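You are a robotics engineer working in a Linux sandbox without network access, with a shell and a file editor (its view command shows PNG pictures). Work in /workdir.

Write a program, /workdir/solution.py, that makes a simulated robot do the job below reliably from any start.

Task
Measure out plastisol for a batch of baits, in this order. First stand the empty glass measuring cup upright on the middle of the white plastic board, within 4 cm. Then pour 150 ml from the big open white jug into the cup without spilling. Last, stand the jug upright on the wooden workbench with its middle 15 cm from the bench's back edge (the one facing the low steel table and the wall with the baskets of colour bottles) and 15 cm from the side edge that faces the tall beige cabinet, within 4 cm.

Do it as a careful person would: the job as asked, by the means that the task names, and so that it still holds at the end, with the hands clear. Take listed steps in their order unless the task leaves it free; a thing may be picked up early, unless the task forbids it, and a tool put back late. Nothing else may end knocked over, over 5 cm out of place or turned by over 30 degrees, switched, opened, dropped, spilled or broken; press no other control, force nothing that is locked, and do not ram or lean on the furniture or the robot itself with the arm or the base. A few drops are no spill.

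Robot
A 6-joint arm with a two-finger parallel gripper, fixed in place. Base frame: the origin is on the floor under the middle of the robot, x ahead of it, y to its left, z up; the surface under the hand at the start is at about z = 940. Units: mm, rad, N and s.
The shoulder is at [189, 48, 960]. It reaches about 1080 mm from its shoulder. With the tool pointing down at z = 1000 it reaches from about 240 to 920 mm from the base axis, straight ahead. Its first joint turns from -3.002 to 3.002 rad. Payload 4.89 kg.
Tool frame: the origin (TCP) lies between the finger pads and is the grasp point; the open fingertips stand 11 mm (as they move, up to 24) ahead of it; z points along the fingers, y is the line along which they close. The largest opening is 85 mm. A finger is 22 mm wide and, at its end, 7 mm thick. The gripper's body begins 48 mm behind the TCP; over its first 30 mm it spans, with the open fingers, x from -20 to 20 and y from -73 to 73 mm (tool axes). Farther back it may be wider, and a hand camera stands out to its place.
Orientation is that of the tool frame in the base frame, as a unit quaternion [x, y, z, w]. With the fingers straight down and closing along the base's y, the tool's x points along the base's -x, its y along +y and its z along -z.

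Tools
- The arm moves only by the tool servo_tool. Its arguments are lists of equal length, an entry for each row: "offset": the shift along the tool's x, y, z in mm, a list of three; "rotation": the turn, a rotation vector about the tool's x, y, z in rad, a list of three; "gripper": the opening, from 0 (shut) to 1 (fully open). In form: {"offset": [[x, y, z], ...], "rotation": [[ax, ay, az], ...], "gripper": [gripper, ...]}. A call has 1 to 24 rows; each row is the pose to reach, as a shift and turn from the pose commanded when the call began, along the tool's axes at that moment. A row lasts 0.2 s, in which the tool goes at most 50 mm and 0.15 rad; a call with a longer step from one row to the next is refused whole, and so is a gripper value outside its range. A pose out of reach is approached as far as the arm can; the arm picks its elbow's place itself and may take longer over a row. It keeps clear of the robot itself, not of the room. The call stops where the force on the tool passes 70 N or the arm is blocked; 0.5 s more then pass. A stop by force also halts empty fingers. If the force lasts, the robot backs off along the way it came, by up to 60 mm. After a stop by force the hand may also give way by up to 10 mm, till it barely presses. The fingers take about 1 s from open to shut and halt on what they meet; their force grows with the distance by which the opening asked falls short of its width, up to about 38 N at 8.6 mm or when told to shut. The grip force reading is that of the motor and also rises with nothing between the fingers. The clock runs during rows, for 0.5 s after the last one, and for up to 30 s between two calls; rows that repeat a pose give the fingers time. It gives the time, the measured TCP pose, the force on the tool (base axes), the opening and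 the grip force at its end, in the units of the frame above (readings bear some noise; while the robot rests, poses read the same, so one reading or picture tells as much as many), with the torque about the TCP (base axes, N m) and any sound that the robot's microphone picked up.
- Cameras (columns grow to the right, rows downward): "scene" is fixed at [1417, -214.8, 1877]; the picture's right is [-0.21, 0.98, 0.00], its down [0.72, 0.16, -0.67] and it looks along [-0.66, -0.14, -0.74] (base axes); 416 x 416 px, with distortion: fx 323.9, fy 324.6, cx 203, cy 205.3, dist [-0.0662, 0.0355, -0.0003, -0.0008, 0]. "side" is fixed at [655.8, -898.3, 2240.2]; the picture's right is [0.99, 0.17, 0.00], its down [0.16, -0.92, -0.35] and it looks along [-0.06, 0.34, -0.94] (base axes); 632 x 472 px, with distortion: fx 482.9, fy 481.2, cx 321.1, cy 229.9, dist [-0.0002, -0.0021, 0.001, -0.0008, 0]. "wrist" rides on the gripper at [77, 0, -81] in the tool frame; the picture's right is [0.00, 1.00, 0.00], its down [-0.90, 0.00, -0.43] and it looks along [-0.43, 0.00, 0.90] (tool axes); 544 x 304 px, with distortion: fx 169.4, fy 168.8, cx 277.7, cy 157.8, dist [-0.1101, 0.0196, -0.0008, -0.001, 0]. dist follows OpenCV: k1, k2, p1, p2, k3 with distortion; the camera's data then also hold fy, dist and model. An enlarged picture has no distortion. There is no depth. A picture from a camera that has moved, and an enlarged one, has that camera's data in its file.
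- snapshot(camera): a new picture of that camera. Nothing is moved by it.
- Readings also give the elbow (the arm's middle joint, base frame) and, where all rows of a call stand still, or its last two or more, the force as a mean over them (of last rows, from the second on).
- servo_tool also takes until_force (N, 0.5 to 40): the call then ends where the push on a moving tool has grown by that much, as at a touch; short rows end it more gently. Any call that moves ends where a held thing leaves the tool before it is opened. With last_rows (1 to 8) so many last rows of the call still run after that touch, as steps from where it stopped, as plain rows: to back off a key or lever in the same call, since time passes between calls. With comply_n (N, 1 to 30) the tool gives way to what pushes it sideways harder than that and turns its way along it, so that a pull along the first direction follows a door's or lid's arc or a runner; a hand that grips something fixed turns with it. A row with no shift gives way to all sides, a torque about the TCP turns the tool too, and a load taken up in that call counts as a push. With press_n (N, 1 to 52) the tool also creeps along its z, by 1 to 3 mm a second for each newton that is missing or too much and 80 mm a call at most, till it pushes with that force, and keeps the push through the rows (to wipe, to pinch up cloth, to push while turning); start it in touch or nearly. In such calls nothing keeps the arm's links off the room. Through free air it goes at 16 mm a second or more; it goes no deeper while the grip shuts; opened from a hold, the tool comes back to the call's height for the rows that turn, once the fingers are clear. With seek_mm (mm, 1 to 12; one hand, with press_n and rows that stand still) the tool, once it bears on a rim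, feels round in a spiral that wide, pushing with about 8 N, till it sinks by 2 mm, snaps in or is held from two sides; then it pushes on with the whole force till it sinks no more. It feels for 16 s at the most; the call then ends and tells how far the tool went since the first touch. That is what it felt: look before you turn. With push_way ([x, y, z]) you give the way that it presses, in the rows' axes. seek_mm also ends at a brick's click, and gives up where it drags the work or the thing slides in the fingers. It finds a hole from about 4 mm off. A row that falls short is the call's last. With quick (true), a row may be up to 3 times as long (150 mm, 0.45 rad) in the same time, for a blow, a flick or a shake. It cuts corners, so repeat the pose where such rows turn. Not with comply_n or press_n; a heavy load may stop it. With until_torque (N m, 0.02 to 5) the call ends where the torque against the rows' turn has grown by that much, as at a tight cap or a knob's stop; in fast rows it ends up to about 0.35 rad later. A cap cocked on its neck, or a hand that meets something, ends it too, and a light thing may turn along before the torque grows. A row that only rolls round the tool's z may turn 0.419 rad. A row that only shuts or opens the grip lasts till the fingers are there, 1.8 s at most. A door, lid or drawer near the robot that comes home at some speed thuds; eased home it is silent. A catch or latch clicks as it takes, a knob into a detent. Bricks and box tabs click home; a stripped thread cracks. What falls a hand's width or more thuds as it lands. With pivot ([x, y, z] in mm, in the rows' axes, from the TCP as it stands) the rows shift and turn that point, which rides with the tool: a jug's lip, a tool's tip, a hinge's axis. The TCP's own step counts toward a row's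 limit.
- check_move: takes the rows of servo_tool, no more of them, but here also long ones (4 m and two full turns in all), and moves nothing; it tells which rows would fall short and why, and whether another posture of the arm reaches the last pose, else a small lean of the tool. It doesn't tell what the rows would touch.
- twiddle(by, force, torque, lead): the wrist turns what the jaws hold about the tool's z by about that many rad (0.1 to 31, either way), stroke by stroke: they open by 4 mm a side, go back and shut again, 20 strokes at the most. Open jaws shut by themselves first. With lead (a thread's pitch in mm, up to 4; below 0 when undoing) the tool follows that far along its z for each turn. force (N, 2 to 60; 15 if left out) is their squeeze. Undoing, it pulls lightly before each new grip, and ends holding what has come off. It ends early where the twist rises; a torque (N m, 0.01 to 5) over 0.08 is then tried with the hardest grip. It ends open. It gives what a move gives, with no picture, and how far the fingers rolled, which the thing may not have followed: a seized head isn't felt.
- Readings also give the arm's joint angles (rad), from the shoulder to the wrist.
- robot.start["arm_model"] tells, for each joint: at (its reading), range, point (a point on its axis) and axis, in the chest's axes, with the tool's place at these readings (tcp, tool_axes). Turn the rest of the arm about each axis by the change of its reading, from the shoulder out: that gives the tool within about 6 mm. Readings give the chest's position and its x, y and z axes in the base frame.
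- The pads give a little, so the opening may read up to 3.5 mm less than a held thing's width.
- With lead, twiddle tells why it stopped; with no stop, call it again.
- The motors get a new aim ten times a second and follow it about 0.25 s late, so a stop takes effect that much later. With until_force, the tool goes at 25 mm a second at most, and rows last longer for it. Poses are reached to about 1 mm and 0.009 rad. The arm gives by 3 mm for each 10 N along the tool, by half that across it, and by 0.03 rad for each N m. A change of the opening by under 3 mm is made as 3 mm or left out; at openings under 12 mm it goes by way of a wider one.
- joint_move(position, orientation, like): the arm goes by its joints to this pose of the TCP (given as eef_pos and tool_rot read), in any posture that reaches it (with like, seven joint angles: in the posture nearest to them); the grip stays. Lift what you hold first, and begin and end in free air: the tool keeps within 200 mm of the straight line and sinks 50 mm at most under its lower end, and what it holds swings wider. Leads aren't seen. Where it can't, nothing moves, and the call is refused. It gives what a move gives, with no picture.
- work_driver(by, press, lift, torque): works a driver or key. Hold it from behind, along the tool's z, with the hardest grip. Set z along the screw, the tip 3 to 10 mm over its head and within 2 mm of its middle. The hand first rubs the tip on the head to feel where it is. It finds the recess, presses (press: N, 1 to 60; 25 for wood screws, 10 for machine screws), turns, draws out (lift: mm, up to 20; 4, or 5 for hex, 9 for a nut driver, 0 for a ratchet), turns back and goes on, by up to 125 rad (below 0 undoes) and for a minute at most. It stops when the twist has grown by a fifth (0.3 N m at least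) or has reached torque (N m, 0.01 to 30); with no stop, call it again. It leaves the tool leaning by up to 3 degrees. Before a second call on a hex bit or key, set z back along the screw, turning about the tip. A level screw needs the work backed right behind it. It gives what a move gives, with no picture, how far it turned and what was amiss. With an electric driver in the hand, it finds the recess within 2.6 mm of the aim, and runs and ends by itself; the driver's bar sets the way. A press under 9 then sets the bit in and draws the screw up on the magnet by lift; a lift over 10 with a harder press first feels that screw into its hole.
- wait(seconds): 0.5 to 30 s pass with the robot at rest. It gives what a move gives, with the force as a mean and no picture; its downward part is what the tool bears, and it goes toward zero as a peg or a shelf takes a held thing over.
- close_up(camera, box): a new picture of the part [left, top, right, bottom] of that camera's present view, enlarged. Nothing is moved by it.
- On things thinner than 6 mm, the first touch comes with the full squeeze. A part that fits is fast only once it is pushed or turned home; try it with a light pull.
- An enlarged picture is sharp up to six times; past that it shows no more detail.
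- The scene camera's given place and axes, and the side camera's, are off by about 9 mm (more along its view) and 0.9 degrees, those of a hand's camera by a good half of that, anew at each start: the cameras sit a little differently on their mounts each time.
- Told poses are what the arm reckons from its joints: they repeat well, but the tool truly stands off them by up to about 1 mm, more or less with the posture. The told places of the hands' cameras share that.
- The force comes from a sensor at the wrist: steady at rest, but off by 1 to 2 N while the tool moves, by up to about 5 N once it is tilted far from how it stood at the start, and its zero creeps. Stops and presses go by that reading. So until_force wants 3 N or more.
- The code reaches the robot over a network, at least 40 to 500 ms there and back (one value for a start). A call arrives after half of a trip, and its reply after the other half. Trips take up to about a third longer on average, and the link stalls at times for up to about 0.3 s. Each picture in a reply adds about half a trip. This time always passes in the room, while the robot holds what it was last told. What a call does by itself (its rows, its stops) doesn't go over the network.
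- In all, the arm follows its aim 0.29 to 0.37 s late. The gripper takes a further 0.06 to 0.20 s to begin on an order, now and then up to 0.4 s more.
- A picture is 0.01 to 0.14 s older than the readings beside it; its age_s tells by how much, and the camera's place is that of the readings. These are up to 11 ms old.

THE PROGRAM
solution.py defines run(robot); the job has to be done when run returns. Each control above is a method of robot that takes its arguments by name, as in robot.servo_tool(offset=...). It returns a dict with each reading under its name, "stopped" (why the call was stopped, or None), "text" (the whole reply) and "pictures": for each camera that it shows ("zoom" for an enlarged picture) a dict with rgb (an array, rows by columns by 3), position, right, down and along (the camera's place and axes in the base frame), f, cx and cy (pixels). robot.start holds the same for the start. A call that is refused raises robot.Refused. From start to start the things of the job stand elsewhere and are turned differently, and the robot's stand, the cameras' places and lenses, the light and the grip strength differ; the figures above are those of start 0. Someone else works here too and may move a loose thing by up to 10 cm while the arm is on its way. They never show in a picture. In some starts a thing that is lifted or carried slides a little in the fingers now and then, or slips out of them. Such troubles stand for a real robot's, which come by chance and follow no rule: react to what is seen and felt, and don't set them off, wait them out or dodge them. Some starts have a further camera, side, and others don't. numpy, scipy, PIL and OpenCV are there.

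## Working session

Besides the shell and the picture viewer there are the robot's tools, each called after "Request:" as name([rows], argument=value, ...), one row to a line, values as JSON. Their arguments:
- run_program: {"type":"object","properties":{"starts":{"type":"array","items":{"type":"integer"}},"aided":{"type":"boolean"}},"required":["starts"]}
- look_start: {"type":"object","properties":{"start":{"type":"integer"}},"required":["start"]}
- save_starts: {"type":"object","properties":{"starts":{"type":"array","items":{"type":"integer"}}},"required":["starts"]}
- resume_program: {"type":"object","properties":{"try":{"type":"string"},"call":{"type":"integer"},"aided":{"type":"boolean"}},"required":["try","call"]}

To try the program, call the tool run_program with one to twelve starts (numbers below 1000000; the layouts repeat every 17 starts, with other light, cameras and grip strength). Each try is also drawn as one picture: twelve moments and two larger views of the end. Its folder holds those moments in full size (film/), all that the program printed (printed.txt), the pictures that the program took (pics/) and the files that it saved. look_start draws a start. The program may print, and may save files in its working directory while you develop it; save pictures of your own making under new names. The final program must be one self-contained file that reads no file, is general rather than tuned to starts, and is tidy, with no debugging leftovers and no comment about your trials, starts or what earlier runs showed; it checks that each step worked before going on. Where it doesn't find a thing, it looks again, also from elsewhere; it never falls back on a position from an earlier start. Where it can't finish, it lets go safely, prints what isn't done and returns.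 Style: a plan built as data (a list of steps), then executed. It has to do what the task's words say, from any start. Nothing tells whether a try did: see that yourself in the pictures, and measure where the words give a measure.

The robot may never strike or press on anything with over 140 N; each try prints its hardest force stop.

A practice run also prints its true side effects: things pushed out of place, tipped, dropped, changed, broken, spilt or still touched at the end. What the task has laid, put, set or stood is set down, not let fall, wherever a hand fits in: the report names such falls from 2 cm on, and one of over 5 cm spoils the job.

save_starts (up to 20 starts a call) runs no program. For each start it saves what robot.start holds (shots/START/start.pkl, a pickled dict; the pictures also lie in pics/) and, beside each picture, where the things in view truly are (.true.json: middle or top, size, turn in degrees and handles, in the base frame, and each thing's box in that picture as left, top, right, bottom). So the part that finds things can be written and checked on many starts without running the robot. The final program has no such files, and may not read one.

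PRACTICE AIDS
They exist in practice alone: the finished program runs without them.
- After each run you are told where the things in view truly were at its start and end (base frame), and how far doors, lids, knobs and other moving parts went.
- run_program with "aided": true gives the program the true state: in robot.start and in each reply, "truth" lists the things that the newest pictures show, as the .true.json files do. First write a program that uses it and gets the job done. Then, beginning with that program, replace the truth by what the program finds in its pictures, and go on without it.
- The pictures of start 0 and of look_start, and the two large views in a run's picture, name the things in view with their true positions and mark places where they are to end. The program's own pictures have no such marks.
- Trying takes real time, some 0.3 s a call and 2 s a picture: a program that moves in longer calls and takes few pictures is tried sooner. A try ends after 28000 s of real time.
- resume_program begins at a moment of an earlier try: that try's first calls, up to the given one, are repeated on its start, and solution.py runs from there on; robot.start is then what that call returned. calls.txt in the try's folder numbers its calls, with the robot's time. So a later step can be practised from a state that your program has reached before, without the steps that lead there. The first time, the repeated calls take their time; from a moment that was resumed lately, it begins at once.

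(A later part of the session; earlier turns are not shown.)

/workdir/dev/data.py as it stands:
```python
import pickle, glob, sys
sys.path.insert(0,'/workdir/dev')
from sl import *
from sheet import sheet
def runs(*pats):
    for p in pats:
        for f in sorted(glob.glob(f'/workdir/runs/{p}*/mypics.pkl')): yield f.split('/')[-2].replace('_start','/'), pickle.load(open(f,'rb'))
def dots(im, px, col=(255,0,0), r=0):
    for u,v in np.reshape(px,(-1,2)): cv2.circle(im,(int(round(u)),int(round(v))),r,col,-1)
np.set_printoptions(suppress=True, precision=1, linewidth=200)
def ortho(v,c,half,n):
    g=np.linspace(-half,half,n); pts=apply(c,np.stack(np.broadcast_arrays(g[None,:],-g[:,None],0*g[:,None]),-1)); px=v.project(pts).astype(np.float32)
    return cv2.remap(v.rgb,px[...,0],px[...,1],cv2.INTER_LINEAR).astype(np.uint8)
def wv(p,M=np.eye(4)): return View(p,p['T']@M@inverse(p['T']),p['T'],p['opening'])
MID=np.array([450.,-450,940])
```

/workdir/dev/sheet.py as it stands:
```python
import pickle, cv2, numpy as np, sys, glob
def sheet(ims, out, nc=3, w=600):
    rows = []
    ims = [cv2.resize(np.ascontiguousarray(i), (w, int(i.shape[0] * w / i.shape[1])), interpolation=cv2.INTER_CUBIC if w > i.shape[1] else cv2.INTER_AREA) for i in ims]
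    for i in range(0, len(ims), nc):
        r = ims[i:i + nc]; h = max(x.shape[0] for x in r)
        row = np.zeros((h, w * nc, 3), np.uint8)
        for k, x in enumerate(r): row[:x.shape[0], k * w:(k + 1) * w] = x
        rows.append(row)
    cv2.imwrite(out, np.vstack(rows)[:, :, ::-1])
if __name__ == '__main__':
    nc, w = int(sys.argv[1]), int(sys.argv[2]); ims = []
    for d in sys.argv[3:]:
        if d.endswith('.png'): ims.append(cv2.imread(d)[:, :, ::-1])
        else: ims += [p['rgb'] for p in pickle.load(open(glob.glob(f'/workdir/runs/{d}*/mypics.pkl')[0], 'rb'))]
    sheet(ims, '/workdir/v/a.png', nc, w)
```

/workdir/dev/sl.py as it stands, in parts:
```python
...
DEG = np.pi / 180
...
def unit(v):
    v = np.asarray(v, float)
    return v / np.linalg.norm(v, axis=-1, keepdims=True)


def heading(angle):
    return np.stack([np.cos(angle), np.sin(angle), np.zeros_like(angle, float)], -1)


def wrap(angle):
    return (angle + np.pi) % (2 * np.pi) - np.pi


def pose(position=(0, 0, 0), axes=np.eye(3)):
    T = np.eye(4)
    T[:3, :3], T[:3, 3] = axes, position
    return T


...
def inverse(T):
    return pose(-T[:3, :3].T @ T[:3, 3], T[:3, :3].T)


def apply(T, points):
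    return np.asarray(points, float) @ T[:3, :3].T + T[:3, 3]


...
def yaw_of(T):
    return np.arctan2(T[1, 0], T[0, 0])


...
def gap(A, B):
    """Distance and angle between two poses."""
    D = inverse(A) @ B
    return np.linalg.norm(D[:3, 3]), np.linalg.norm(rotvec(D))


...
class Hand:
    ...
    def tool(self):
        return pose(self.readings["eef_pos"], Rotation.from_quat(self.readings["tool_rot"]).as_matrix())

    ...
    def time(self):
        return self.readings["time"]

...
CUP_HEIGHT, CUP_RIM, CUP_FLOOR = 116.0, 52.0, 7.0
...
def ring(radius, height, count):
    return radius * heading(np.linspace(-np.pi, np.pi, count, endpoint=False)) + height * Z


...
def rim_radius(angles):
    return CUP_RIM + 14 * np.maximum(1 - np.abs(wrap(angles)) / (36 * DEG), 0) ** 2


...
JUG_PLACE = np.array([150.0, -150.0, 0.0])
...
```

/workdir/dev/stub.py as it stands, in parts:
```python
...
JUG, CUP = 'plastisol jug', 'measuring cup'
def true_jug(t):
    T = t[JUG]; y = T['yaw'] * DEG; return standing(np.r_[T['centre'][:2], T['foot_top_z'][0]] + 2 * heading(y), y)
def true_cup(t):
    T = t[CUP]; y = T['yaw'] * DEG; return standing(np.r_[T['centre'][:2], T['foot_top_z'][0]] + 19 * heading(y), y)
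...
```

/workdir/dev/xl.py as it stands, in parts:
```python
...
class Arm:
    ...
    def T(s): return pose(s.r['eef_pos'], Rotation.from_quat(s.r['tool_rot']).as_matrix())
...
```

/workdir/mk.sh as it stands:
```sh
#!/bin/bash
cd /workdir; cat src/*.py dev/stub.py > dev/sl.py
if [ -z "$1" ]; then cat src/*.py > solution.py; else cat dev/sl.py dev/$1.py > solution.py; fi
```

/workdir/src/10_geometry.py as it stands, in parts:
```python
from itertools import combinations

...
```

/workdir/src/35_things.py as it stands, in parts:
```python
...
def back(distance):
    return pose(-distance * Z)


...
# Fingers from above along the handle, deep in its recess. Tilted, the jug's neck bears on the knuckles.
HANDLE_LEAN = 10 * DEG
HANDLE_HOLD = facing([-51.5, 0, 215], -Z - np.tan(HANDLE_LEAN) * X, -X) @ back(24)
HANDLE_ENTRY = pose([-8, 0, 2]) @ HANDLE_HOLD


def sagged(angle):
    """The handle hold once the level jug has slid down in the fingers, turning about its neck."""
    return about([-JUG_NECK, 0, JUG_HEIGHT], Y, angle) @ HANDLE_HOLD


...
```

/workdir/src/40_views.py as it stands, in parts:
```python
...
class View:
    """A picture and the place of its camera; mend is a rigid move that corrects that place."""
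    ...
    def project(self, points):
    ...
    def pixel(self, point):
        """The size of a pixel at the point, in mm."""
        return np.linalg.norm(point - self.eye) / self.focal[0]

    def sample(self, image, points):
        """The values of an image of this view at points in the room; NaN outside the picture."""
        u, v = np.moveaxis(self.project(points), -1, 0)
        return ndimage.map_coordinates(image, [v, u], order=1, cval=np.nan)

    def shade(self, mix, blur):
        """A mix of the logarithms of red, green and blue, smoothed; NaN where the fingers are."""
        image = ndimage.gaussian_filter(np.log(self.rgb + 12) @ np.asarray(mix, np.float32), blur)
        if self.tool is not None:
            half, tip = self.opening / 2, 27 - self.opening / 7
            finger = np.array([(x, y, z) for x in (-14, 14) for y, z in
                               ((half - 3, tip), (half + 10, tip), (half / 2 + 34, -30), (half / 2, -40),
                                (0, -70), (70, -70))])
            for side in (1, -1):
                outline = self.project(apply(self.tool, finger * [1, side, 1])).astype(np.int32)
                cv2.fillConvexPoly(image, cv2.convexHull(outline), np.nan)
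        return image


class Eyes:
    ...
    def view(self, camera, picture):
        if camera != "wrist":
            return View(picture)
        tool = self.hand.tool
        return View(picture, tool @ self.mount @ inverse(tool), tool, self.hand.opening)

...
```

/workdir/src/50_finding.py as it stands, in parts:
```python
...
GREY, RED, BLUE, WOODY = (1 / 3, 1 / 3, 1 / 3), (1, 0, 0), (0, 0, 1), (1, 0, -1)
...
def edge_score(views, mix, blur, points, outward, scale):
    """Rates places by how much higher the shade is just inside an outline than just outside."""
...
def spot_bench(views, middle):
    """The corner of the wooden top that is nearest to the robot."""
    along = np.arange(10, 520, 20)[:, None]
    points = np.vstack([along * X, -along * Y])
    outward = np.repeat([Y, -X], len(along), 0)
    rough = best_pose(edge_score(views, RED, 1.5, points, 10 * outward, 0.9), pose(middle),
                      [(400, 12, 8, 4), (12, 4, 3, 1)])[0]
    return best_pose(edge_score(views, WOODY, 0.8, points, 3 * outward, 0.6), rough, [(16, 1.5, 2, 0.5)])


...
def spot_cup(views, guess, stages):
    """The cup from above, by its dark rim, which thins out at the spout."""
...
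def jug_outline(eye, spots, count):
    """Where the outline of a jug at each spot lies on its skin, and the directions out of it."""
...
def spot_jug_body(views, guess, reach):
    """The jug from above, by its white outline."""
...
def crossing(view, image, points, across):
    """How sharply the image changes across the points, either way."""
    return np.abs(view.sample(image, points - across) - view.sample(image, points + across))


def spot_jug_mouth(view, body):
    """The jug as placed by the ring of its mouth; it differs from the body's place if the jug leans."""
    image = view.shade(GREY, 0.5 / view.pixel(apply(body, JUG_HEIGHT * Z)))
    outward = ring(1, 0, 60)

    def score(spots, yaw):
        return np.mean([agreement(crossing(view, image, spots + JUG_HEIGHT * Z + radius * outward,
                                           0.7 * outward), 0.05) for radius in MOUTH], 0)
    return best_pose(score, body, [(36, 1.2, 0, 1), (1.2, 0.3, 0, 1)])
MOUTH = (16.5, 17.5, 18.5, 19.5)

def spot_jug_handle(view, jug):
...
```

```bash
cd /workdir; sed -i 's/ + 2 \* heading(y), y)/, y)/' dev/stub.py; python - <<'E'
p='src/35_things.py'; s=open(p).read()
s=s.replace("HANDLE_LEAN = 10 * DEG","HANDLE_LEAN = 14 * DEG").replace("[-51.5, 0, 215]","[-53, 0, 215]").replace("pose([-8, 0, 2]) @ HANDLE_HOLD","pose([-7, 0, 2]) @ HANDLE_HOLD")
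open(p,'w').write(s)
p='src/50_finding.py'; s=open(p).read()
s=s.replace("edge_score(views, WOODY, 0.8, points, 3 * outward, 0.6)","edge_score(views, np.add(RED, WOODY), 0.8, points, 3 * outward, 1.5)")
s=s.replace("0.7 * outward), 0.05) for radius in MOUTH]","0.7 * outward), 0.03) for radius in (17, 18, 19, 20)]").replace("[(36, 1.2, 0, 1), (1.2, 0.3, 0, 1)])\nMOUTH = (16.5, 17.5, 18.5, 19.5)\n","[(reach, 1, 0, 1), (1, 0.3, 0, 1)])\n\n").replace("def spot_jug_mouth(view, body)","def spot_jug_mouth(view, body, reach)")
s+='''def spot_hold(view):
    """How far the jug in the hand has sagged and dropped, by its outline beyond the fingers."""
    images = [view.shade(mix, 1.2) for mix in (GREY, WOODY)]
    best = (-1.0, 0.0, 0.0)
    for sag in np.arange(-12, 24) * DEG:
        for drop in range(-12, 46, 3):
            jug = view.tool @ inverse(sagged(sag, drop))
            points, outward = jug_outline(apply(inverse(jug), view.eye), np.zeros(3), 72)
            chords = np.roll(points, -1, 0) - points
            lengths = np.r_[0, np.cumsum(np.linalg.norm(np.diff(view.project(apply(jug, points)), axis=0), axis=1))]
            at = np.interp(np.linspace(lengths[16], lengths[56], 70), lengths, np.arange(72))
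            k = at.astype(int)
            points, across = apply(jug, points[k] + (at - k)[:, None] * chords[k]), outward[k] @ jug[:3, :3].T
            across *= 1.5 * np.linalg.norm(points - view.eye, axis=1, keepdims=True) / view.focal[0]
            edges = sum(crossing(view, image, points, across) for image in images)
            best = max(best, (np.nansum(np.tanh(edges / 0.25)) / (np.isfinite(edges).sum() + 5), sag, drop))
    return best


'''
open(p,'w').write(s)
p='src/35_things.py'; s=open(p).read()
s=s.replace("def sagged(angle):","def sagged(angle, drop=0.0):").replace("Y, angle) @ HANDLE_HOLD\n","Y, angle) @ HANDLE_HOLD @ back(drop)\n")
open(p,'w').write(s)
E
./mk.sh d2; cd dev; cat > v2.py <<'E'
from data import *
import time
MM=pickle.load(open('mm.pkl','rb'))
for n,P in runs('038','039'):
    M=MM[n]; S=[p for p in P if p['tag']=='survey']; V=[wv(p,M) for p in S]; b=S[-1]['truth']['workbench top']['top']; B,r=spot_bench(V,MID)
    print(n,'goal',(apply(B,JUG_PLACE)[:2]-[b[0]-340,b[1]+230]).round(),'%.2f'%r,end=' ')
    for p in P:
        v=wv(p,M)
        if p['tag']=='near cup': c=true_cup(p['truth']); C,r=spot_cup([v],c,[(110,3,0,1),(3,1,0,1)]); print('C %.0f %.2f'%(gap(C,c)[0],r),end=' ')
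        if p['tag']=='near jug': c=true_jug(p['truth']); C,r=spot_jug_body([v],c,110); print('J %.0f %.2f'%(gap(C,c)[0],r),end=' ')
        if p['tag']=='hold' and p['T'][2,2]>-.9:
            t0=time.time(); r,s,d=spot_hold(v); c=apply(inverse(p['T']),p['truth'][JUG]['centre']); e=apply(inverse(sagged(s,d)),144*Z)
            print('| %.0f %d (%.0f %.0f) %.2f'%(s/DEG,d,*(e-c)[::2],r),end=' ')
    print()
print(time.time()-t0)
E
python v2.py
```

```text
038/20 goal [ 0. -5.] 0.20 C 2 0.42 J 4 0.43 | -7 33 (22 47) 0.45 | -8 39 (26 55) 0.49 | -8 27 (26 43) 0.41 | -9 45 (28 62) 0.38 | -12 36 (36 55) 0.37 | -9 39 (35 59) 0.45 
038/21 goal [ 0. -5.] 0.13 C 4 0.29 J 2 0.46 
038/22 goal [-0. -4.] 0.22 C 2 0.28 J 2 0.46 | -8 39 (24 52) 0.51 | -7 45 (24 61) 0.44 | -12 45 (43 67) 0.19 | -11 36 (41 58) 0.29 | -12 30 (44 52) 0.28 | -10 36 (44 59) 0.23 
038/23 goal [ 1. -6.] 0.23 C 4 0.21 C 3 0.35 J 4 0.32 | -8 39 (27 56) 0.43 | -4 45 (16 59) 0.47 | -11 27 (43 50) 0.55 | -9 36 (47 63) 0.55 | -12 15 (58 47) 0.38 
038/24 goal [-1. -5.] 0.23 C 3 0.35 J 2 0.55 | -12 33 (32 47) 0.52 | -8 27 (24 42) 0.48 | -6 33 (21 46) 0.36 | -8 21 (25 36) 0.29 | -7 30 (22 44) 0.28 | -10 15 (30 30) 0.44 
038/25 goal [ 2. -3.] 0.20 C 2 0.33 J 4 0.34 | -8 33 (26 47) 0.48 | -11 45 (41 66) 0.57 | -12 42 (44 63) 0.39 | -12 21 (43 42) 0.26 | -11 24 (48 50) 0.21 
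038/26 goal [ 2. -5.] 0.23 C 1 0.31 J 1 0.54 | -2 45 (48 20) 0.25 
038/28 goal [ 2. -6.] 0.23 C 1 0.31 C 1 0.27 J 2 0.54 | -11 45 (32 62) 0.36 | -8 42 (25 58) 0.42 | -6 33 (22 48) 0.41 | -5 42 (20 57) 0.30 | -7 39 (23 55) 0.34 | -5 42 (19 56) 0.37 
038/30 goal [ 1. -4.] 0.23 C 1 0.34 J 2 0.54 | -5 45 (19 59) 0.47 | -5 42 (19 56) 0.51 | -2 42 (15 55) 0.38 | -9 24 (31 41) 0.26 | -7 21 (26 37) 0.24 | -5 39 (22 54) 0.49 
038/32 goal [ 3. -4.] 0.21 C 2 0.29 J 1 0.54 | -12 27 (45 44) 0.35 | -12 36 (44 54) 0.45 | -12 42 (53 64) 0.54 | -12 15 (52 37) 0.41 | -12 -6 (53 16) 0.32 | -12 -9 (54 14) 0.33 
039/21 goal [-14.  -6.] 0.13 C 3 0.30 J 2 0.75 J 1 0.41 | -10 45 (28 53) 0.49 | -5 33 (27 42) 0.22 | -2 45 (20 52) 0.07 | -2 42 (20 49) 0.07 | -11 21 (43 36) 0.41 | -12 27 (45 41) 0.37 
039/23 goal [ 2. -6.] 0.22 C 3 0.38 J 2 0.65 J 2 0.49 | -3 45 (22 51) 0.51 | -12 39 (45 50) 0.58 | -9 27 (38 37) 0.50 | -6 24 (30 32) 0.34 | -3 45 (24 52) 0.41 | 3 45 (17 49) 0.37 
039/25 goal [ 2. -3.] 0.20 C 3 0.33 J 2 0.63 J 3 0.48 J 14 0.27 
039/26 goal [ 2. -4.] 0.22 C 2 0.30 J 2 0.52 | -12 33 (32 42) 0.47 | -12 33 (47 49) 0.40 | -12 3 (52 22) 0.28 | -12 24 (52 43) 0.27 | -12 36 (53 56) 0.38 | -8 45 (43 62) 0.30 
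039/27 goal [ 2. -6.] 0.19 J 3 0.67 J 2 0.46 | -10 39 (28 45) 0.45 | -11 42 (40 53) 0.44 | -10 27 (37 38) 0.35 | -12 27 (41 39) 0.29 
039/29 goal [ 2. -4.] 0.22 C 0 0.27 J 2 0.67 J 2 0.50 | -8 45 (25 51) 0.48 | -6 42 (21 47) 0.50 | -10 36 (30 43) 0.41 | -8 36 (25 42) 0.38 | -7 42 (24 47) 0.45 | -11 18 (34 26) 0.42 
039/31 goal [ 0. -4.] 0.21 C 1 0.35 J 2 0.70 J 1 0.48 J 14 0.29 | -12 21 (36 43) 0.40 | -8 39 (31 63) 0.22 | -10 45 (36 70) 0.06 | -11 6 (38 31) 0.10 | -12 45 (46 73) 0.40 | -12 39 (47 67) 0.33 
039/32 goal [ 3. -4.] 0.20 C 1 0.33 J 3 0.66 J 3 0.65 J 3 0.52 | -8 12 (27 21) 0.36 | -12 24 (39 35) 0.50 | -12 39 (38 49) 0.38 | -11 18 (36 29) 0.39 | -12 39 (39 50) 0.38 | -12 -3 (39 8) 0.42 
0.30818915367126465
```

```bash
cd /workdir/dev; python - <<'E'
from data import *
MM=pickle.load(open('mm.pkl','rb')); ims=[]
for n,P in runs('039_start26','039_start21','039_start29'):
    H=[p for p in P if p['tag']=='hold']
    for p in (H[1],H[2],H[-1]):
        v=wv(p,MM[n]); c=apply(inverse(p['T']),p['truth'][JUG]['centre'])
        s,d=min(((s,d) for s in np.arange(-10,25)*DEG for d in range(-10,20)),key=lambda a:np.linalg.norm(apply(inverse(sagged(*a)),144*Z)-c))
        jug=v.tool@inverse(sagged(s,d)); pts,_=jug_outline(apply(inverse(jug),v.eye),np.zeros(3),72)
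        im=p['rgb'].copy(); im[np.isnan(v.shade(GREY,1)),2]=160; im=cv2.resize(im,None,fx=2,fy=2); dots(im,v.project(apply(jug,pts))*2,r=2); ims.append(im[240:,340:780]); print(round(s/DEG),d,apply(inverse(jug),v.eye).round(),end='; ')
sheet(ims,'../v/a.png',3,440)
E
```

```text
1 0 [-99.   4. 341.]; 8 1 [-93.   4. 352.]; 11 2 [-88.   4. 355.]; 1 1 [-96.   4. 338.]; 6 1 [-91.   5. 345.]; 7 2 [-90.   4. 347.]; 2 2 [-96.   3. 339.]; 3 3 [-95.   3. 340.]; 3 2 [-96.   4. 340.]; 
```

View /workdir/v/a.png

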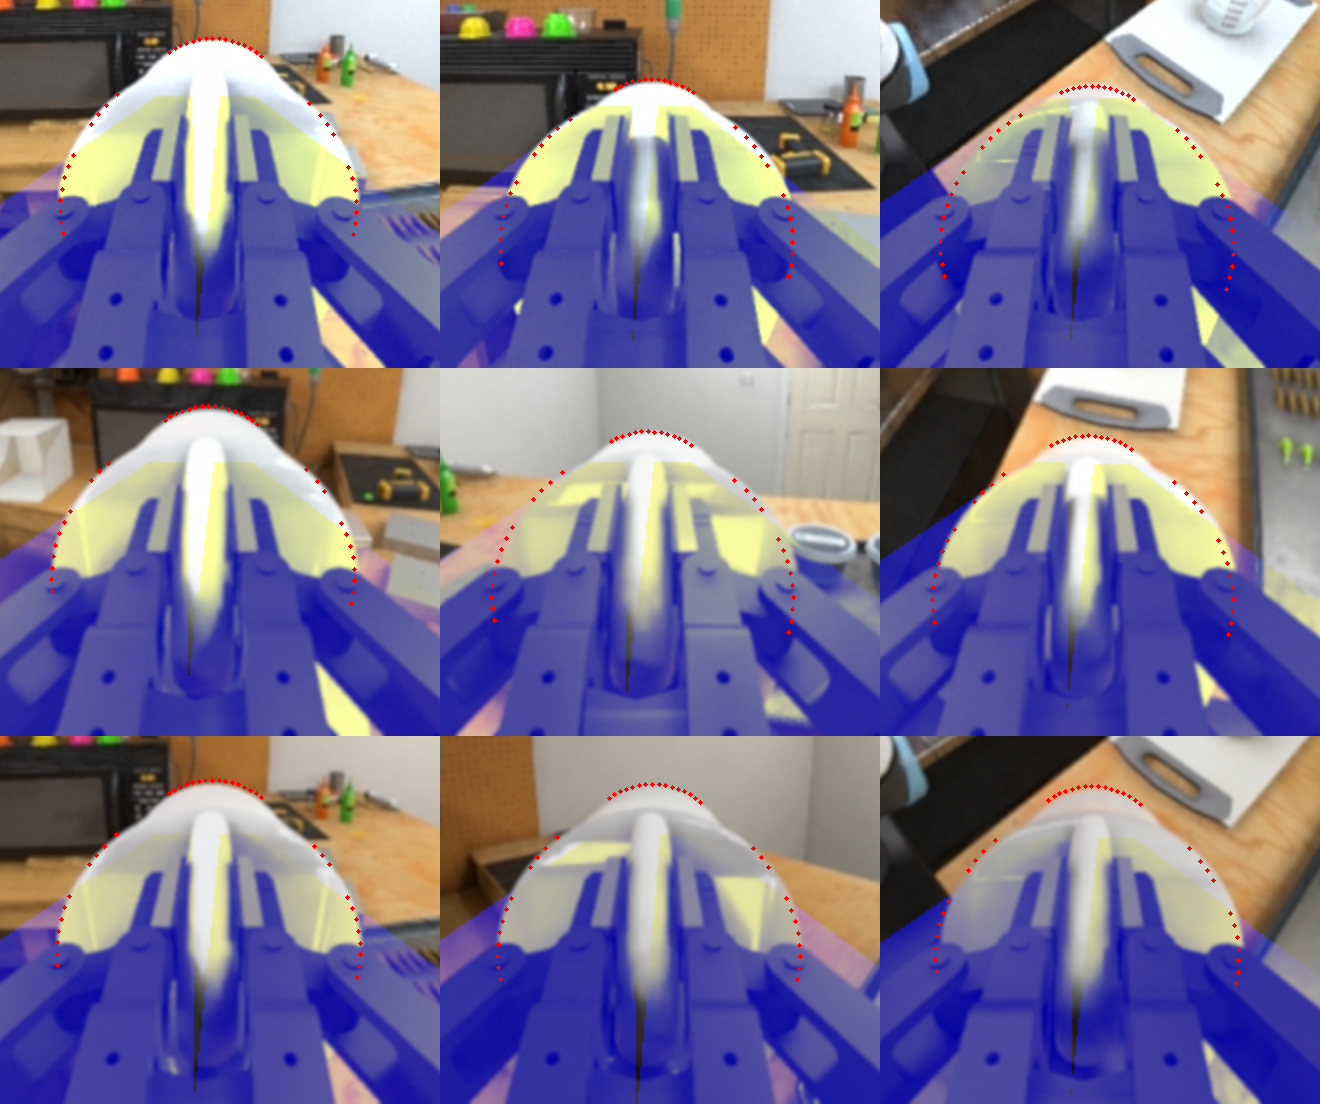

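```bash
cd /workdir; python - <<'E'
p='src/40_views.py'; s=open(p).read()
a=s.index("        if self.tool is not None:\n            half"); b=s.index("        return image")
s=s[:a]+'''        if self.tool is not None:
            half, tip = self.opening / 2, 25 - self.opening / 7
            pad = [(half - 1, tip), (half + 9, tip), (half - 1, tip - 45), (half + 17, tip - 45)]
            links = [(half, tip - 40), (half + 28, tip - 36), (74, -62), (0, -72)]
            for part, side in product((pad, links), (1, -1)):
                corners = apply(self.tool, [(x, side * y, z) for x in (-13, 13) for y, z in part])
                cv2.fillConvexPoly(image, cv2.convexHull(np.int32(self.project(corners).round())), np.nan)
'''+s[b:]
open(p,'w').write(s)
p='src/50_finding.py'; s=open(p).read()
a=s.index("def spot_hold")
s=s[:a]+'''def spot_hold(view):
    """How far the jug in the hand has sagged and dropped, by its outline beyond the fingers."""
    images = [view.shade(mix, 0.7) for mix in (GREY, WOODY)]
    slides = list(product(np.arange(-12, 21) * DEG, range(-9, 37, 3)))
    ratings = []
    for slide in slides:
        jug = view.tool @ inverse(sagged(*slide))
        points, outward = jug_outline(apply(inverse(jug), view.eye), np.zeros(3), 120)
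        at_foot, near = points[:, 2] < 50, (outward[:, 0] < -0.1) & (points[:, 2] < 230)
        points = apply(jug, points)
        across = 1.5 * view.pixel(points)[:, None] * outward @ jug[:3, :3].T
        edges = np.tanh(sum(crossing(view, image, points, across) for image in images) / 0.2)
        ratings.append(np.mean([np.nansum(edges[part]) / (np.isfinite(edges[part]).sum() + 2)
                                for part in (near & at_foot, near & ~at_foot)]))
    return slides[np.argmax(ratings)], max(ratings)


'''
open(p,'w').write(s)
E
sed -i 's/import combinations/import combinations, product/' src/10_geometry.py; sed -i 's/return np.linalg.norm(point - self.eye) \/ self.focal/return np.linalg.norm(point - self.eye, axis=-1) \/ self.focal/' src/40_views.py
./mk.sh d2; cd dev; cat > v3.py <<'E'
from data import *
MM=pickle.load(open('mm.pkl','rb'))
for n,P in runs('038','039'):
    print(n,end=' ')
    for p in P:
        if p['tag']=='hold' and p['T'][2,2]>-.9:
            (s,d),r=spot_hold(wv(p,MM[n])); c=apply(inverse(p['T']),p['truth'][JUG]['centre']); e=apply(inverse(sagged(s,d)),144*Z)
            print('| %.0f %d (%.0f %.0f) %.1f'%(s/DEG,d,*(e-c)[::2],r),end=' ')
    print()
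E
python v3.py
```

```text
038/20 | 1 -9 (3 -1) 0.4 | 3 -3 (-0 4) 0.9 | 3 0 (-0 7) 0.6 | 3 -3 (-0 5) 0.4 | 3 -3 (0 4) 0.4 | 6 -3 (-1 4) 0.9 
038/21 
038/22 | 1 -9 (3 -3) 0.6 | 4 0 (-2 6) 0.9 | 7 -3 (-2 3) 0.7 | 7 -6 (-1 0) 0.4 | 7 -6 (-1 0) 0.4 | 9 -3 (-1 3) 0.9 
038/23 | 4 9 (-1 16) 0.6 | 3 -6 (-0 2) 0.9 | 7 -3 (-0 5) 0.9 | 10 -9 (3 -0) 0.8 | 14 -6 (-2 1) 0.7 
038/24 | 1 -6 (1 -1) 0.6 | 2 -6 (0 1) 0.9 | 3 -3 (-1 2) 0.8 | 2 -9 (1 -2) 0.5 | 2 -9 (1 -2) 0.4 | 2 -9 (1 -3) 0.9 
038/25 | 2 -3 (2 3) 0.7 | 6 0 (1 7) 0.9 | 6 -9 (1 -2) 0.8 | 6 -3 (0 4) 0.5 | 10 -3 (-2 4) 0.6 
038/26 | 12 27 (16 -13) 0.7 
038/28 | 2 -6 (1 1) 0.6 | 3 -3 (-1 4) 0.8 | 3 -3 (0 4) 0.7 | 3 -3 (1 5) 0.5 | 3 0 (-1 7) 0.5 | 3 -3 (-0 4) 0.8 
038/30 | 3 -9 (0 -2) 0.6 | 3 -3 (0 4) 0.9 | 4 -9 (1 -2) 0.7 | 4 -9 (-0 -3) 0.5 | 4 -9 (-0 -2) 0.4 | 5 0 (-1 6) 0.9 
038/32 | 6 -3 (2 -0) 0.6 | 8 9 (-3 10) 0.9 | 10 0 (1 3) 0.9 | 10 3 (0 6) 0.8 | 13 18 (-5 16) 0.8 | 12 12 (-3 13) 0.9 
039/21 | 0 -9 (3 -9) 0.9 | 6 3 (1 2) 0.7 | -6 30 (30 40) 0.3 | -5 21 (27 30) 0.3 | 7 6 (0 6) 0.9 | 7 6 (-0 4) 0.9 
039/23 | 6 6 (1 3) 0.9 | 7 3 (-0 -1) 0.9 | 9 21 (-5 14) 0.8 | 8 15 (-2 10) 0.7 | 7 6 (1 3) 0.9 | 11 12 (-1 6) 0.9 
039/25 
039/26 | 0 -6 (3 -5) 0.9 | 8 6 (-0 5) 0.9 | 10 6 (0 6) 0.9 | 11 9 (-2 7) 0.9 | 9 -6 (3 -4) 0.9 | 10 3 (1 3) 0.9 
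039/27 | 1 3 (1 1) 0.9 | 5 3 (2 1) 0.9 | 6 9 (-1 6) 0.9 | 5 6 (1 4) 0.9 
039/29 | 2 0 (1 -2) 0.9 | 3 0 (-0 -3) 0.8 | 3 3 (-1 -0) 0.5 | 3 3 (-1 0) 0.4 | 2 -3 (2 -6) 0.9 | 3 3 (0 1) 0.9 
039/31 | 2 -9 (2 3) 0.8 | 5 -9 (-0 3) 0.8 | -10 6 (36 31) 0.3 | 14 15 (-20 15) 0.4 | 9 6 (-4 16) 0.9 | 7 -6 (2 6) 0.8 
039/32 | 3 3 (1 3) 0.9 | 4 0 (0 -1) 0.9 | 4 9 (-1 7) 0.8 | 5 15 (-2 13) 0.8 | 3 -6 (2 -6) 0.9 | 3 -6 (3 -6) 0.9 
```

```bash
cd /workdir/dev; cat > v4.py <<'E'
from data import *
ims=[]
def aim(p,c):
    v=View(p); top=CUP_HEIGHT*Z
    for st in ([(60,2.8,0,1)],[(4,1,8,2),(1,.25,0,1)]):
        C,r=spot_cup([v],c,st); v.centre=v.centre+v.project(apply(C,top))-v.project(apply(c,top))
    return v,r
if __name__=='__main__':
  for n,P in runs('038','039'):
    e=[p for p in P if p['tag']=='empty']
    if not e or n in('038/25','039/27'): continue
    p=e[0]; c=true_cup(p['truth']); v,r=aim(p,c); print(n,'%.2f'%r,v.centre-View(p).centre,end='; ')
    q=[p for p in P if p['tag']=='pour'][-1]; w=View(q); w.centre=v.centre
    b=np.arctan2(*(v.eye-c[:3,3])[1::-1]); zs=np.arange(60,-6,-.3)[:,None,None]; out=[]
    for off in (0,np.pi):
        ang=b+off+np.linspace(-75,75,130)*DEG; pts=c[:3,3]+(41+4*(zs-7)/45)*heading(ang)+zs*Z
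        d=np.stack([w.sample(w.shade(m,.7)-v.shade(m,.7),pts) for m in np.eye(3)],-1); d=np.nan_to_num(d); d=d+2*(d-d.mean(-1,keepdims=True))
        im=np.uint8(128+127*np.tanh(d/.3))
        for z in (7,17,27,37,47): im[int((60-z)/.3),[0,1,2,3,4,5,63,64,65,66]]=(255,0,0)
        out.append(im)
    ims.append(np.hstack(out))
  sheet(ims,'../v/a.png',5,340)
E
python v4.py
```

```text
038/20 0.31 [-42.5  51. ]; 038/22 0.04 [-92.3   7.8]; 038/23 0.13 [10.2 53.9]; 038/24 0.12 [-7.  46.2]; 038/28 0.16 [-36.1 -14.3]; 038/30 0.21 [15.7 -2.8]; 038/32 0.00 [-134.5  -43.7]; 039/21 0.30 [-20.9   4.9]; 039/23 0.14 [14.1 64.5]; 039/26 0.15 [-14.2  76.1]; 039/29 0.07 [-16.   52.6]; 039/31 0.24 [17.9 25.1]; 039/32 -0.00 [-123.3  -46.7]; 
```

View /workdir/v/a.png

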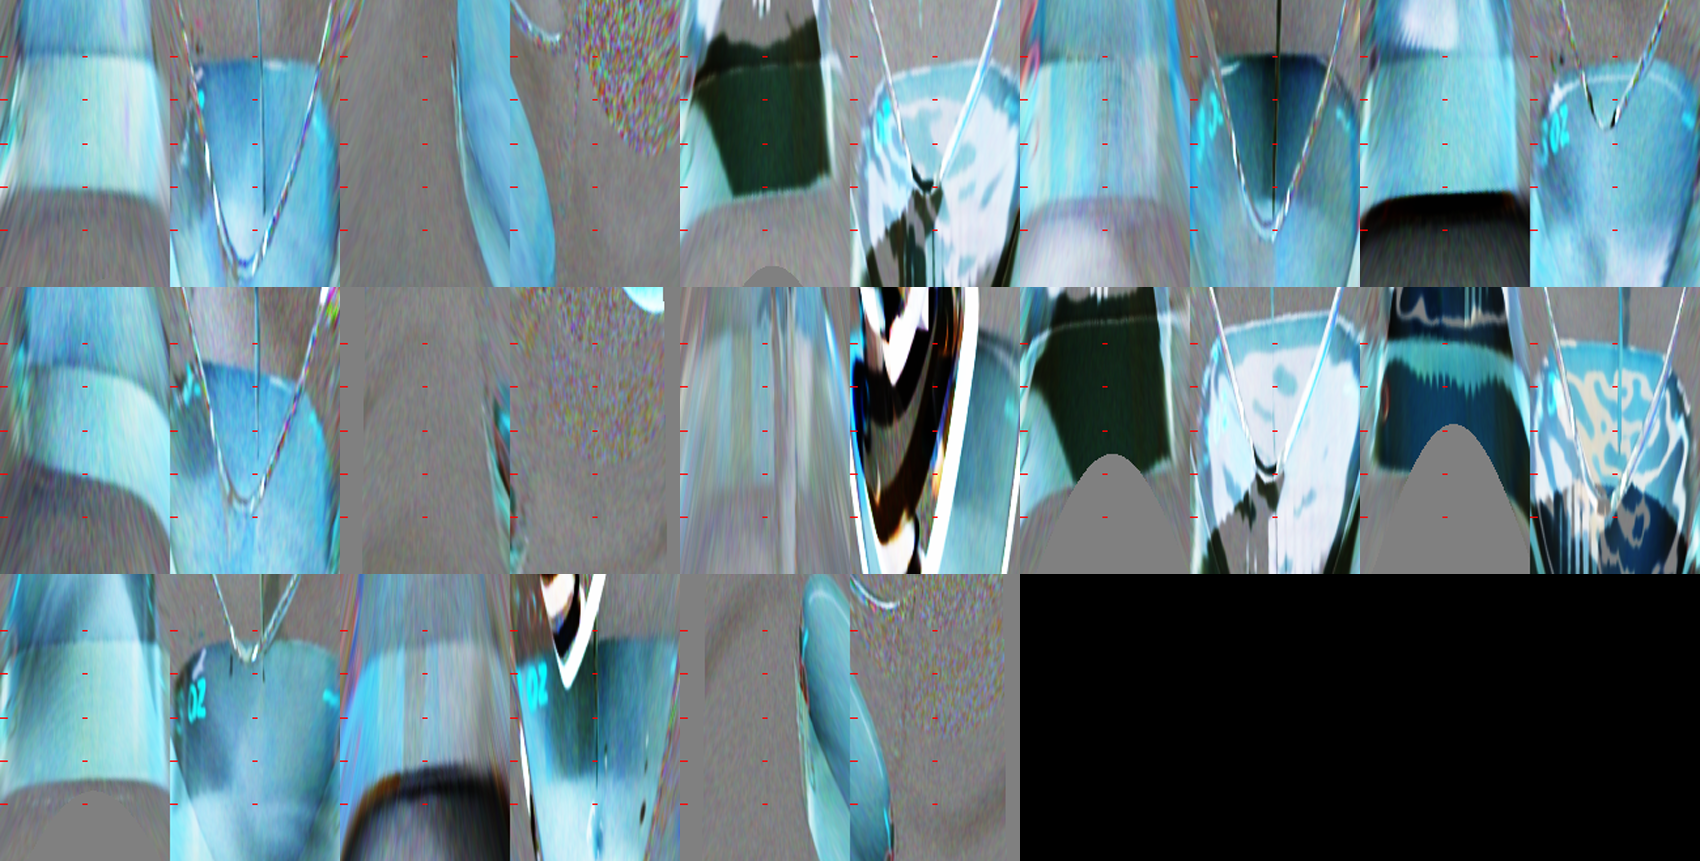

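```bash
cd /workdir; cat > src/60_gauge.py <<'E'
# ---------------------------------------------------------------- reading the level in the cup

def inner_radius(level):
    return 40.8 + 0.085 * level


def millilitres(level):
    low, high = inner_radius(0), inner_radius(level)
    return np.pi * level * (low * low + low * high + high * high) / 3000


def cup_offset(view, cup):
    """By how many pixels the cup's outline lies off its place in a slanting view, and how well it fits."""
    to_eye = view.eye - cup[:3, 3]
    bearing = np.arctan2(to_eye[1], to_eye[0])
    angles = bearing + np.linspace(-115, 115, 70) * DEG
    heights = np.linspace(8, 100, 22)[:, None]
    curves = [(rim_radius(angles - yaw_of(cup)) + side)[:, None] * heading(angles) + height * Z
              for side, height in ((2, CUP_HEIGHT - 3), (-1.5, CUP_HEIGHT))]
    curves += [(inner_radius(heights) + 3.5) * heading(bearing + side * np.pi / 2) + heights * Z
               for side in (-1, 1)]
    curves += [43 * heading(bearing + np.linspace(-75, 75, 30) * DEG)]
    image = view.shade(GREY, 0.6 / view.pixel(cup[:3, 3]))
    slopes = np.stack(np.gradient(image)[::-1], -1) / view.pixel(cup[:3, 3])
    reach = int(55 / view.pixel(cup[:3, 3]))
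    slopes = np.pad(slopes / np.sqrt((slopes ** 2).sum(-1, keepdims=True) + 0.04 ** 2),
                    [(reach, reach), (reach, reach), (0, 0)])
    fits = []
    for curve in curves:
        pixels = view.project(cup[:3, 3] + curve)
        normals = unit(np.gradient(pixels, axis=0)[:, ::-1] * [1, -1])
        fit = 0
        for (u, v), (a, b) in zip(pixels.round().astype(int), normals):
            x, y = np.moveaxis(slopes[v:v + 2 * reach + 1, u:u + 2 * reach + 1], -1, 0)
            fit = fit + ((a * x + b * y) ** 2 - (a * y - b * x) ** 2) / len(curve)
        fits.append(ndimage.maximum_filter(fit, 5))
    fit = ndimage.gaussian_filter(np.mean(fits, 0), 1.5)
    return np.array(np.unravel_index(np.argmax(fit), fit.shape))[::-1] - reach, fit.max(), curves, fit


E
./mk.sh d2; cd dev; cat > v5.py <<'E'
from data import *
import time
ims=[]
for n,P in runs('038','039'):
    e=[p for p in P if p['tag']=='empty']
    if not e: continue
    p=e[0]; c=true_cup(p['truth']); v=View(p); t0=time.time(); o,r,cu,fit=cup_offset(v,c); R=len(fit)//2
    yy,xx=np.mgrid[:len(fit),:len(fit)]; print(n,o,'%.2f %.2f'%(r,fit[np.hypot(xx-R-o[0],yy-R-o[1])>12].max()),end='; ')
    im=[p for p in P if p['tag']=='pour'][-1]['rgb'].copy(); dots(im,v.project(c[:3,3]+np.vstack(cu))+o,r=1); dots(im,v.project(c[:3,3]+ring(40.8,7,40))+o,(0,0,255),r=1); ims.append(im)
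print(time.time()-t0); sheet([ims[k] for k in (0,1,3,5,7,8,11,13)],'../v/a.png',4,416)
E
python v5.py
```

```text
038/20 [-39  38] 0.63 0.57; 038/22 [31 30] 0.59 0.55; 038/23 [ 8 40] 0.65 0.62; 038/24 [-6 43] 0.60 0.59; 038/25 [  9 -23] 0.63 0.60; 038/28 [-36 -28] 0.61 0.55; 038/30 [ 20 -17] 0.65 0.61; 038/32 [28 -7] 0.69 0.60; 039/21 [-22   4] 0.50 0.47; 039/23 [ 9 60] 0.62 0.61; 039/26 [-11  74] 0.65 0.61; 039/27 [ 28 -50] 0.62 0.55; 039/29 [-18  52] 0.62 0.60; 039/31 [15 23] 0.58 0.55; 039/32 [35 -8] 0.69 0.58; 0.08089137077331543
```

View /workdir/v/a.png

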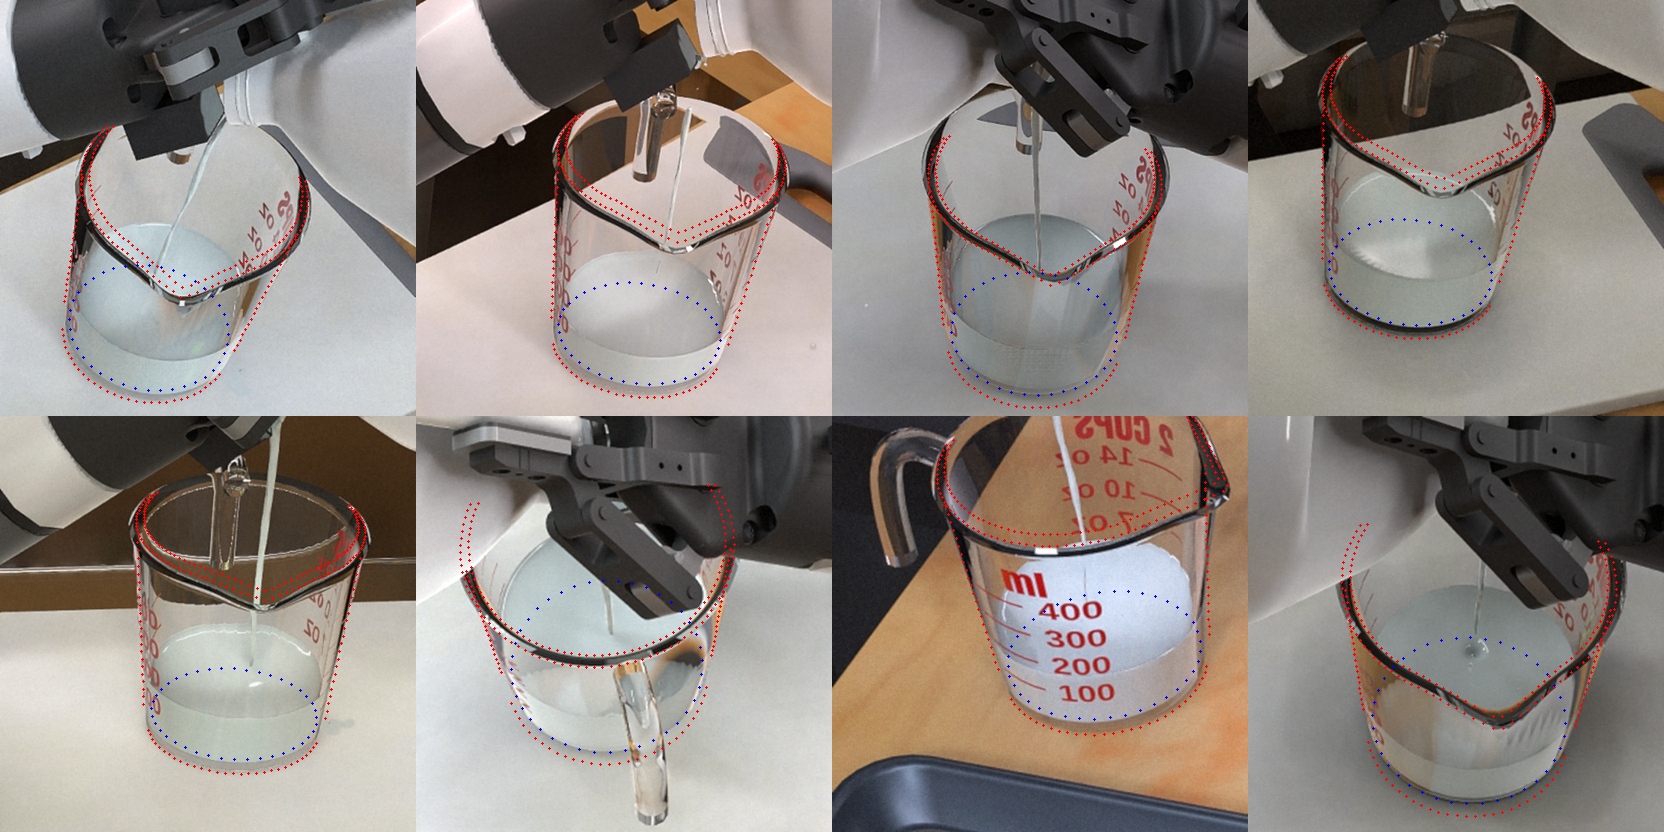

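```bash
cd /workdir/dev; cat > v6.py <<'E'
from data import *
D=[]
for n,P in runs('038','039'):
    for p in [p for p in P if p['tag']=='empty']:
        c=true_cup(p['truth']); v=View(p); o=cup_offset(v,c)[0].astype(float); px=v.pixel(c[:3,3]); im=v.shade(GREY,.8/px); gy,gx=np.gradient(im)/px; m=np.sqrt(gx*gx+gy*gy+.12**2); D.append([v,c,o,gx/m,gy/m,p])
def curves(v,c,a):
    e=v.eye-c[:3,3]; b=np.arctan2(e[1],e[0]); ang=b+np.linspace(-110,110,90)*DEG; sp=np.maximum(1-abs(wrap(ang-yaw_of(c)))/(a[6]*DEG),0)[:,None]**2; h=np.linspace(10,95,22)[:,None]
    return [(a[0]+a[4]*sp)*heading(ang)+(a[1]+a[5]*sp)*Z,(a[2]+a[4]*sp)*heading(ang)+(a[3]+a[5]*sp)*Z]+[(a[7]+(a[8]-a[7])*h/100)*heading(b+s*np.pi/2)+h*Z for s in(-1,1)]+[a[9]*heading(b+np.linspace(-75,75,30)*DEG)]
def sc(d,a,o):
    v,c,_,gx,gy,_=d; t=[]
    for cu in curves(v,c,a):
        px=v.project(c[:3,3]+cu)+o; n=unit(np.gradient(px,axis=0)[:,::-1]*[1,-1]); t.append(np.abs(sum(n[:,k]*ndimage.map_coordinates(g,px.T[::-1],order=1) for k,g in enumerate((gx,gy)))).mean())
    return np.dot(t,[1,1,.7,.7,2.5])
a=np.array([55,107,52,110,13,4,36,44,52.5,43.])
for it in range(3):
    for d in D: d[2]=max((d[2]+[i,j] for i in range(-3,4) for j in range(-9,10)),key=lambda o:sc(d,a,o))
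    for k in list(range(10))*2: a=max((a+np.eye(10)[k]*s*(3 if k==6 else 1) for s in np.arange(-2,2.1,.5)),key=lambda a:sum(sc(d,a,d[2]) for d in D))
    print(a,np.mean([sc(d,a,d[2]) for d in D]))
print([d[2] for d in D]); ims=[]
for d in [D[k] for k in (0,3,7,11)]:
    im=d[5]['rgb'].copy(); dots(im,d[0].project(d[1][:3,3]+np.vstack(curves(d[0],d[1],a)))+d[2]); ims.append(im)
sheet(ims,'../v/a.png',4,416)
E
python v6.py
```

```text
[ 54.5 107.   53.  108.5  16.    2.   39.   44.   52.5  42.5] 3.1792467187939786
[ 56.  107.5  52.5 108.   16.5   2.   36.   44.   52.5  42.5] 3.4203834745521604
[ 56.  107.5  52.5 108.   16.5   2.   36.   44.   52.5  42.5] 3.4714813601862544
[array([-39.,  36.]), array([31., 28.]), array([ 6., 31.]), array([-5., 30.]), array([  7., -25.]), array([-36., -30.]), array([ 21., -21.]), array([28., -8.]), array([-23.,  -8.]), array([ 9., 37.]), array([-9., 57.]), array([ 28., -51.]), array([-17.,  36.]), array([16.,  9.]), array([35., -9.])]
```

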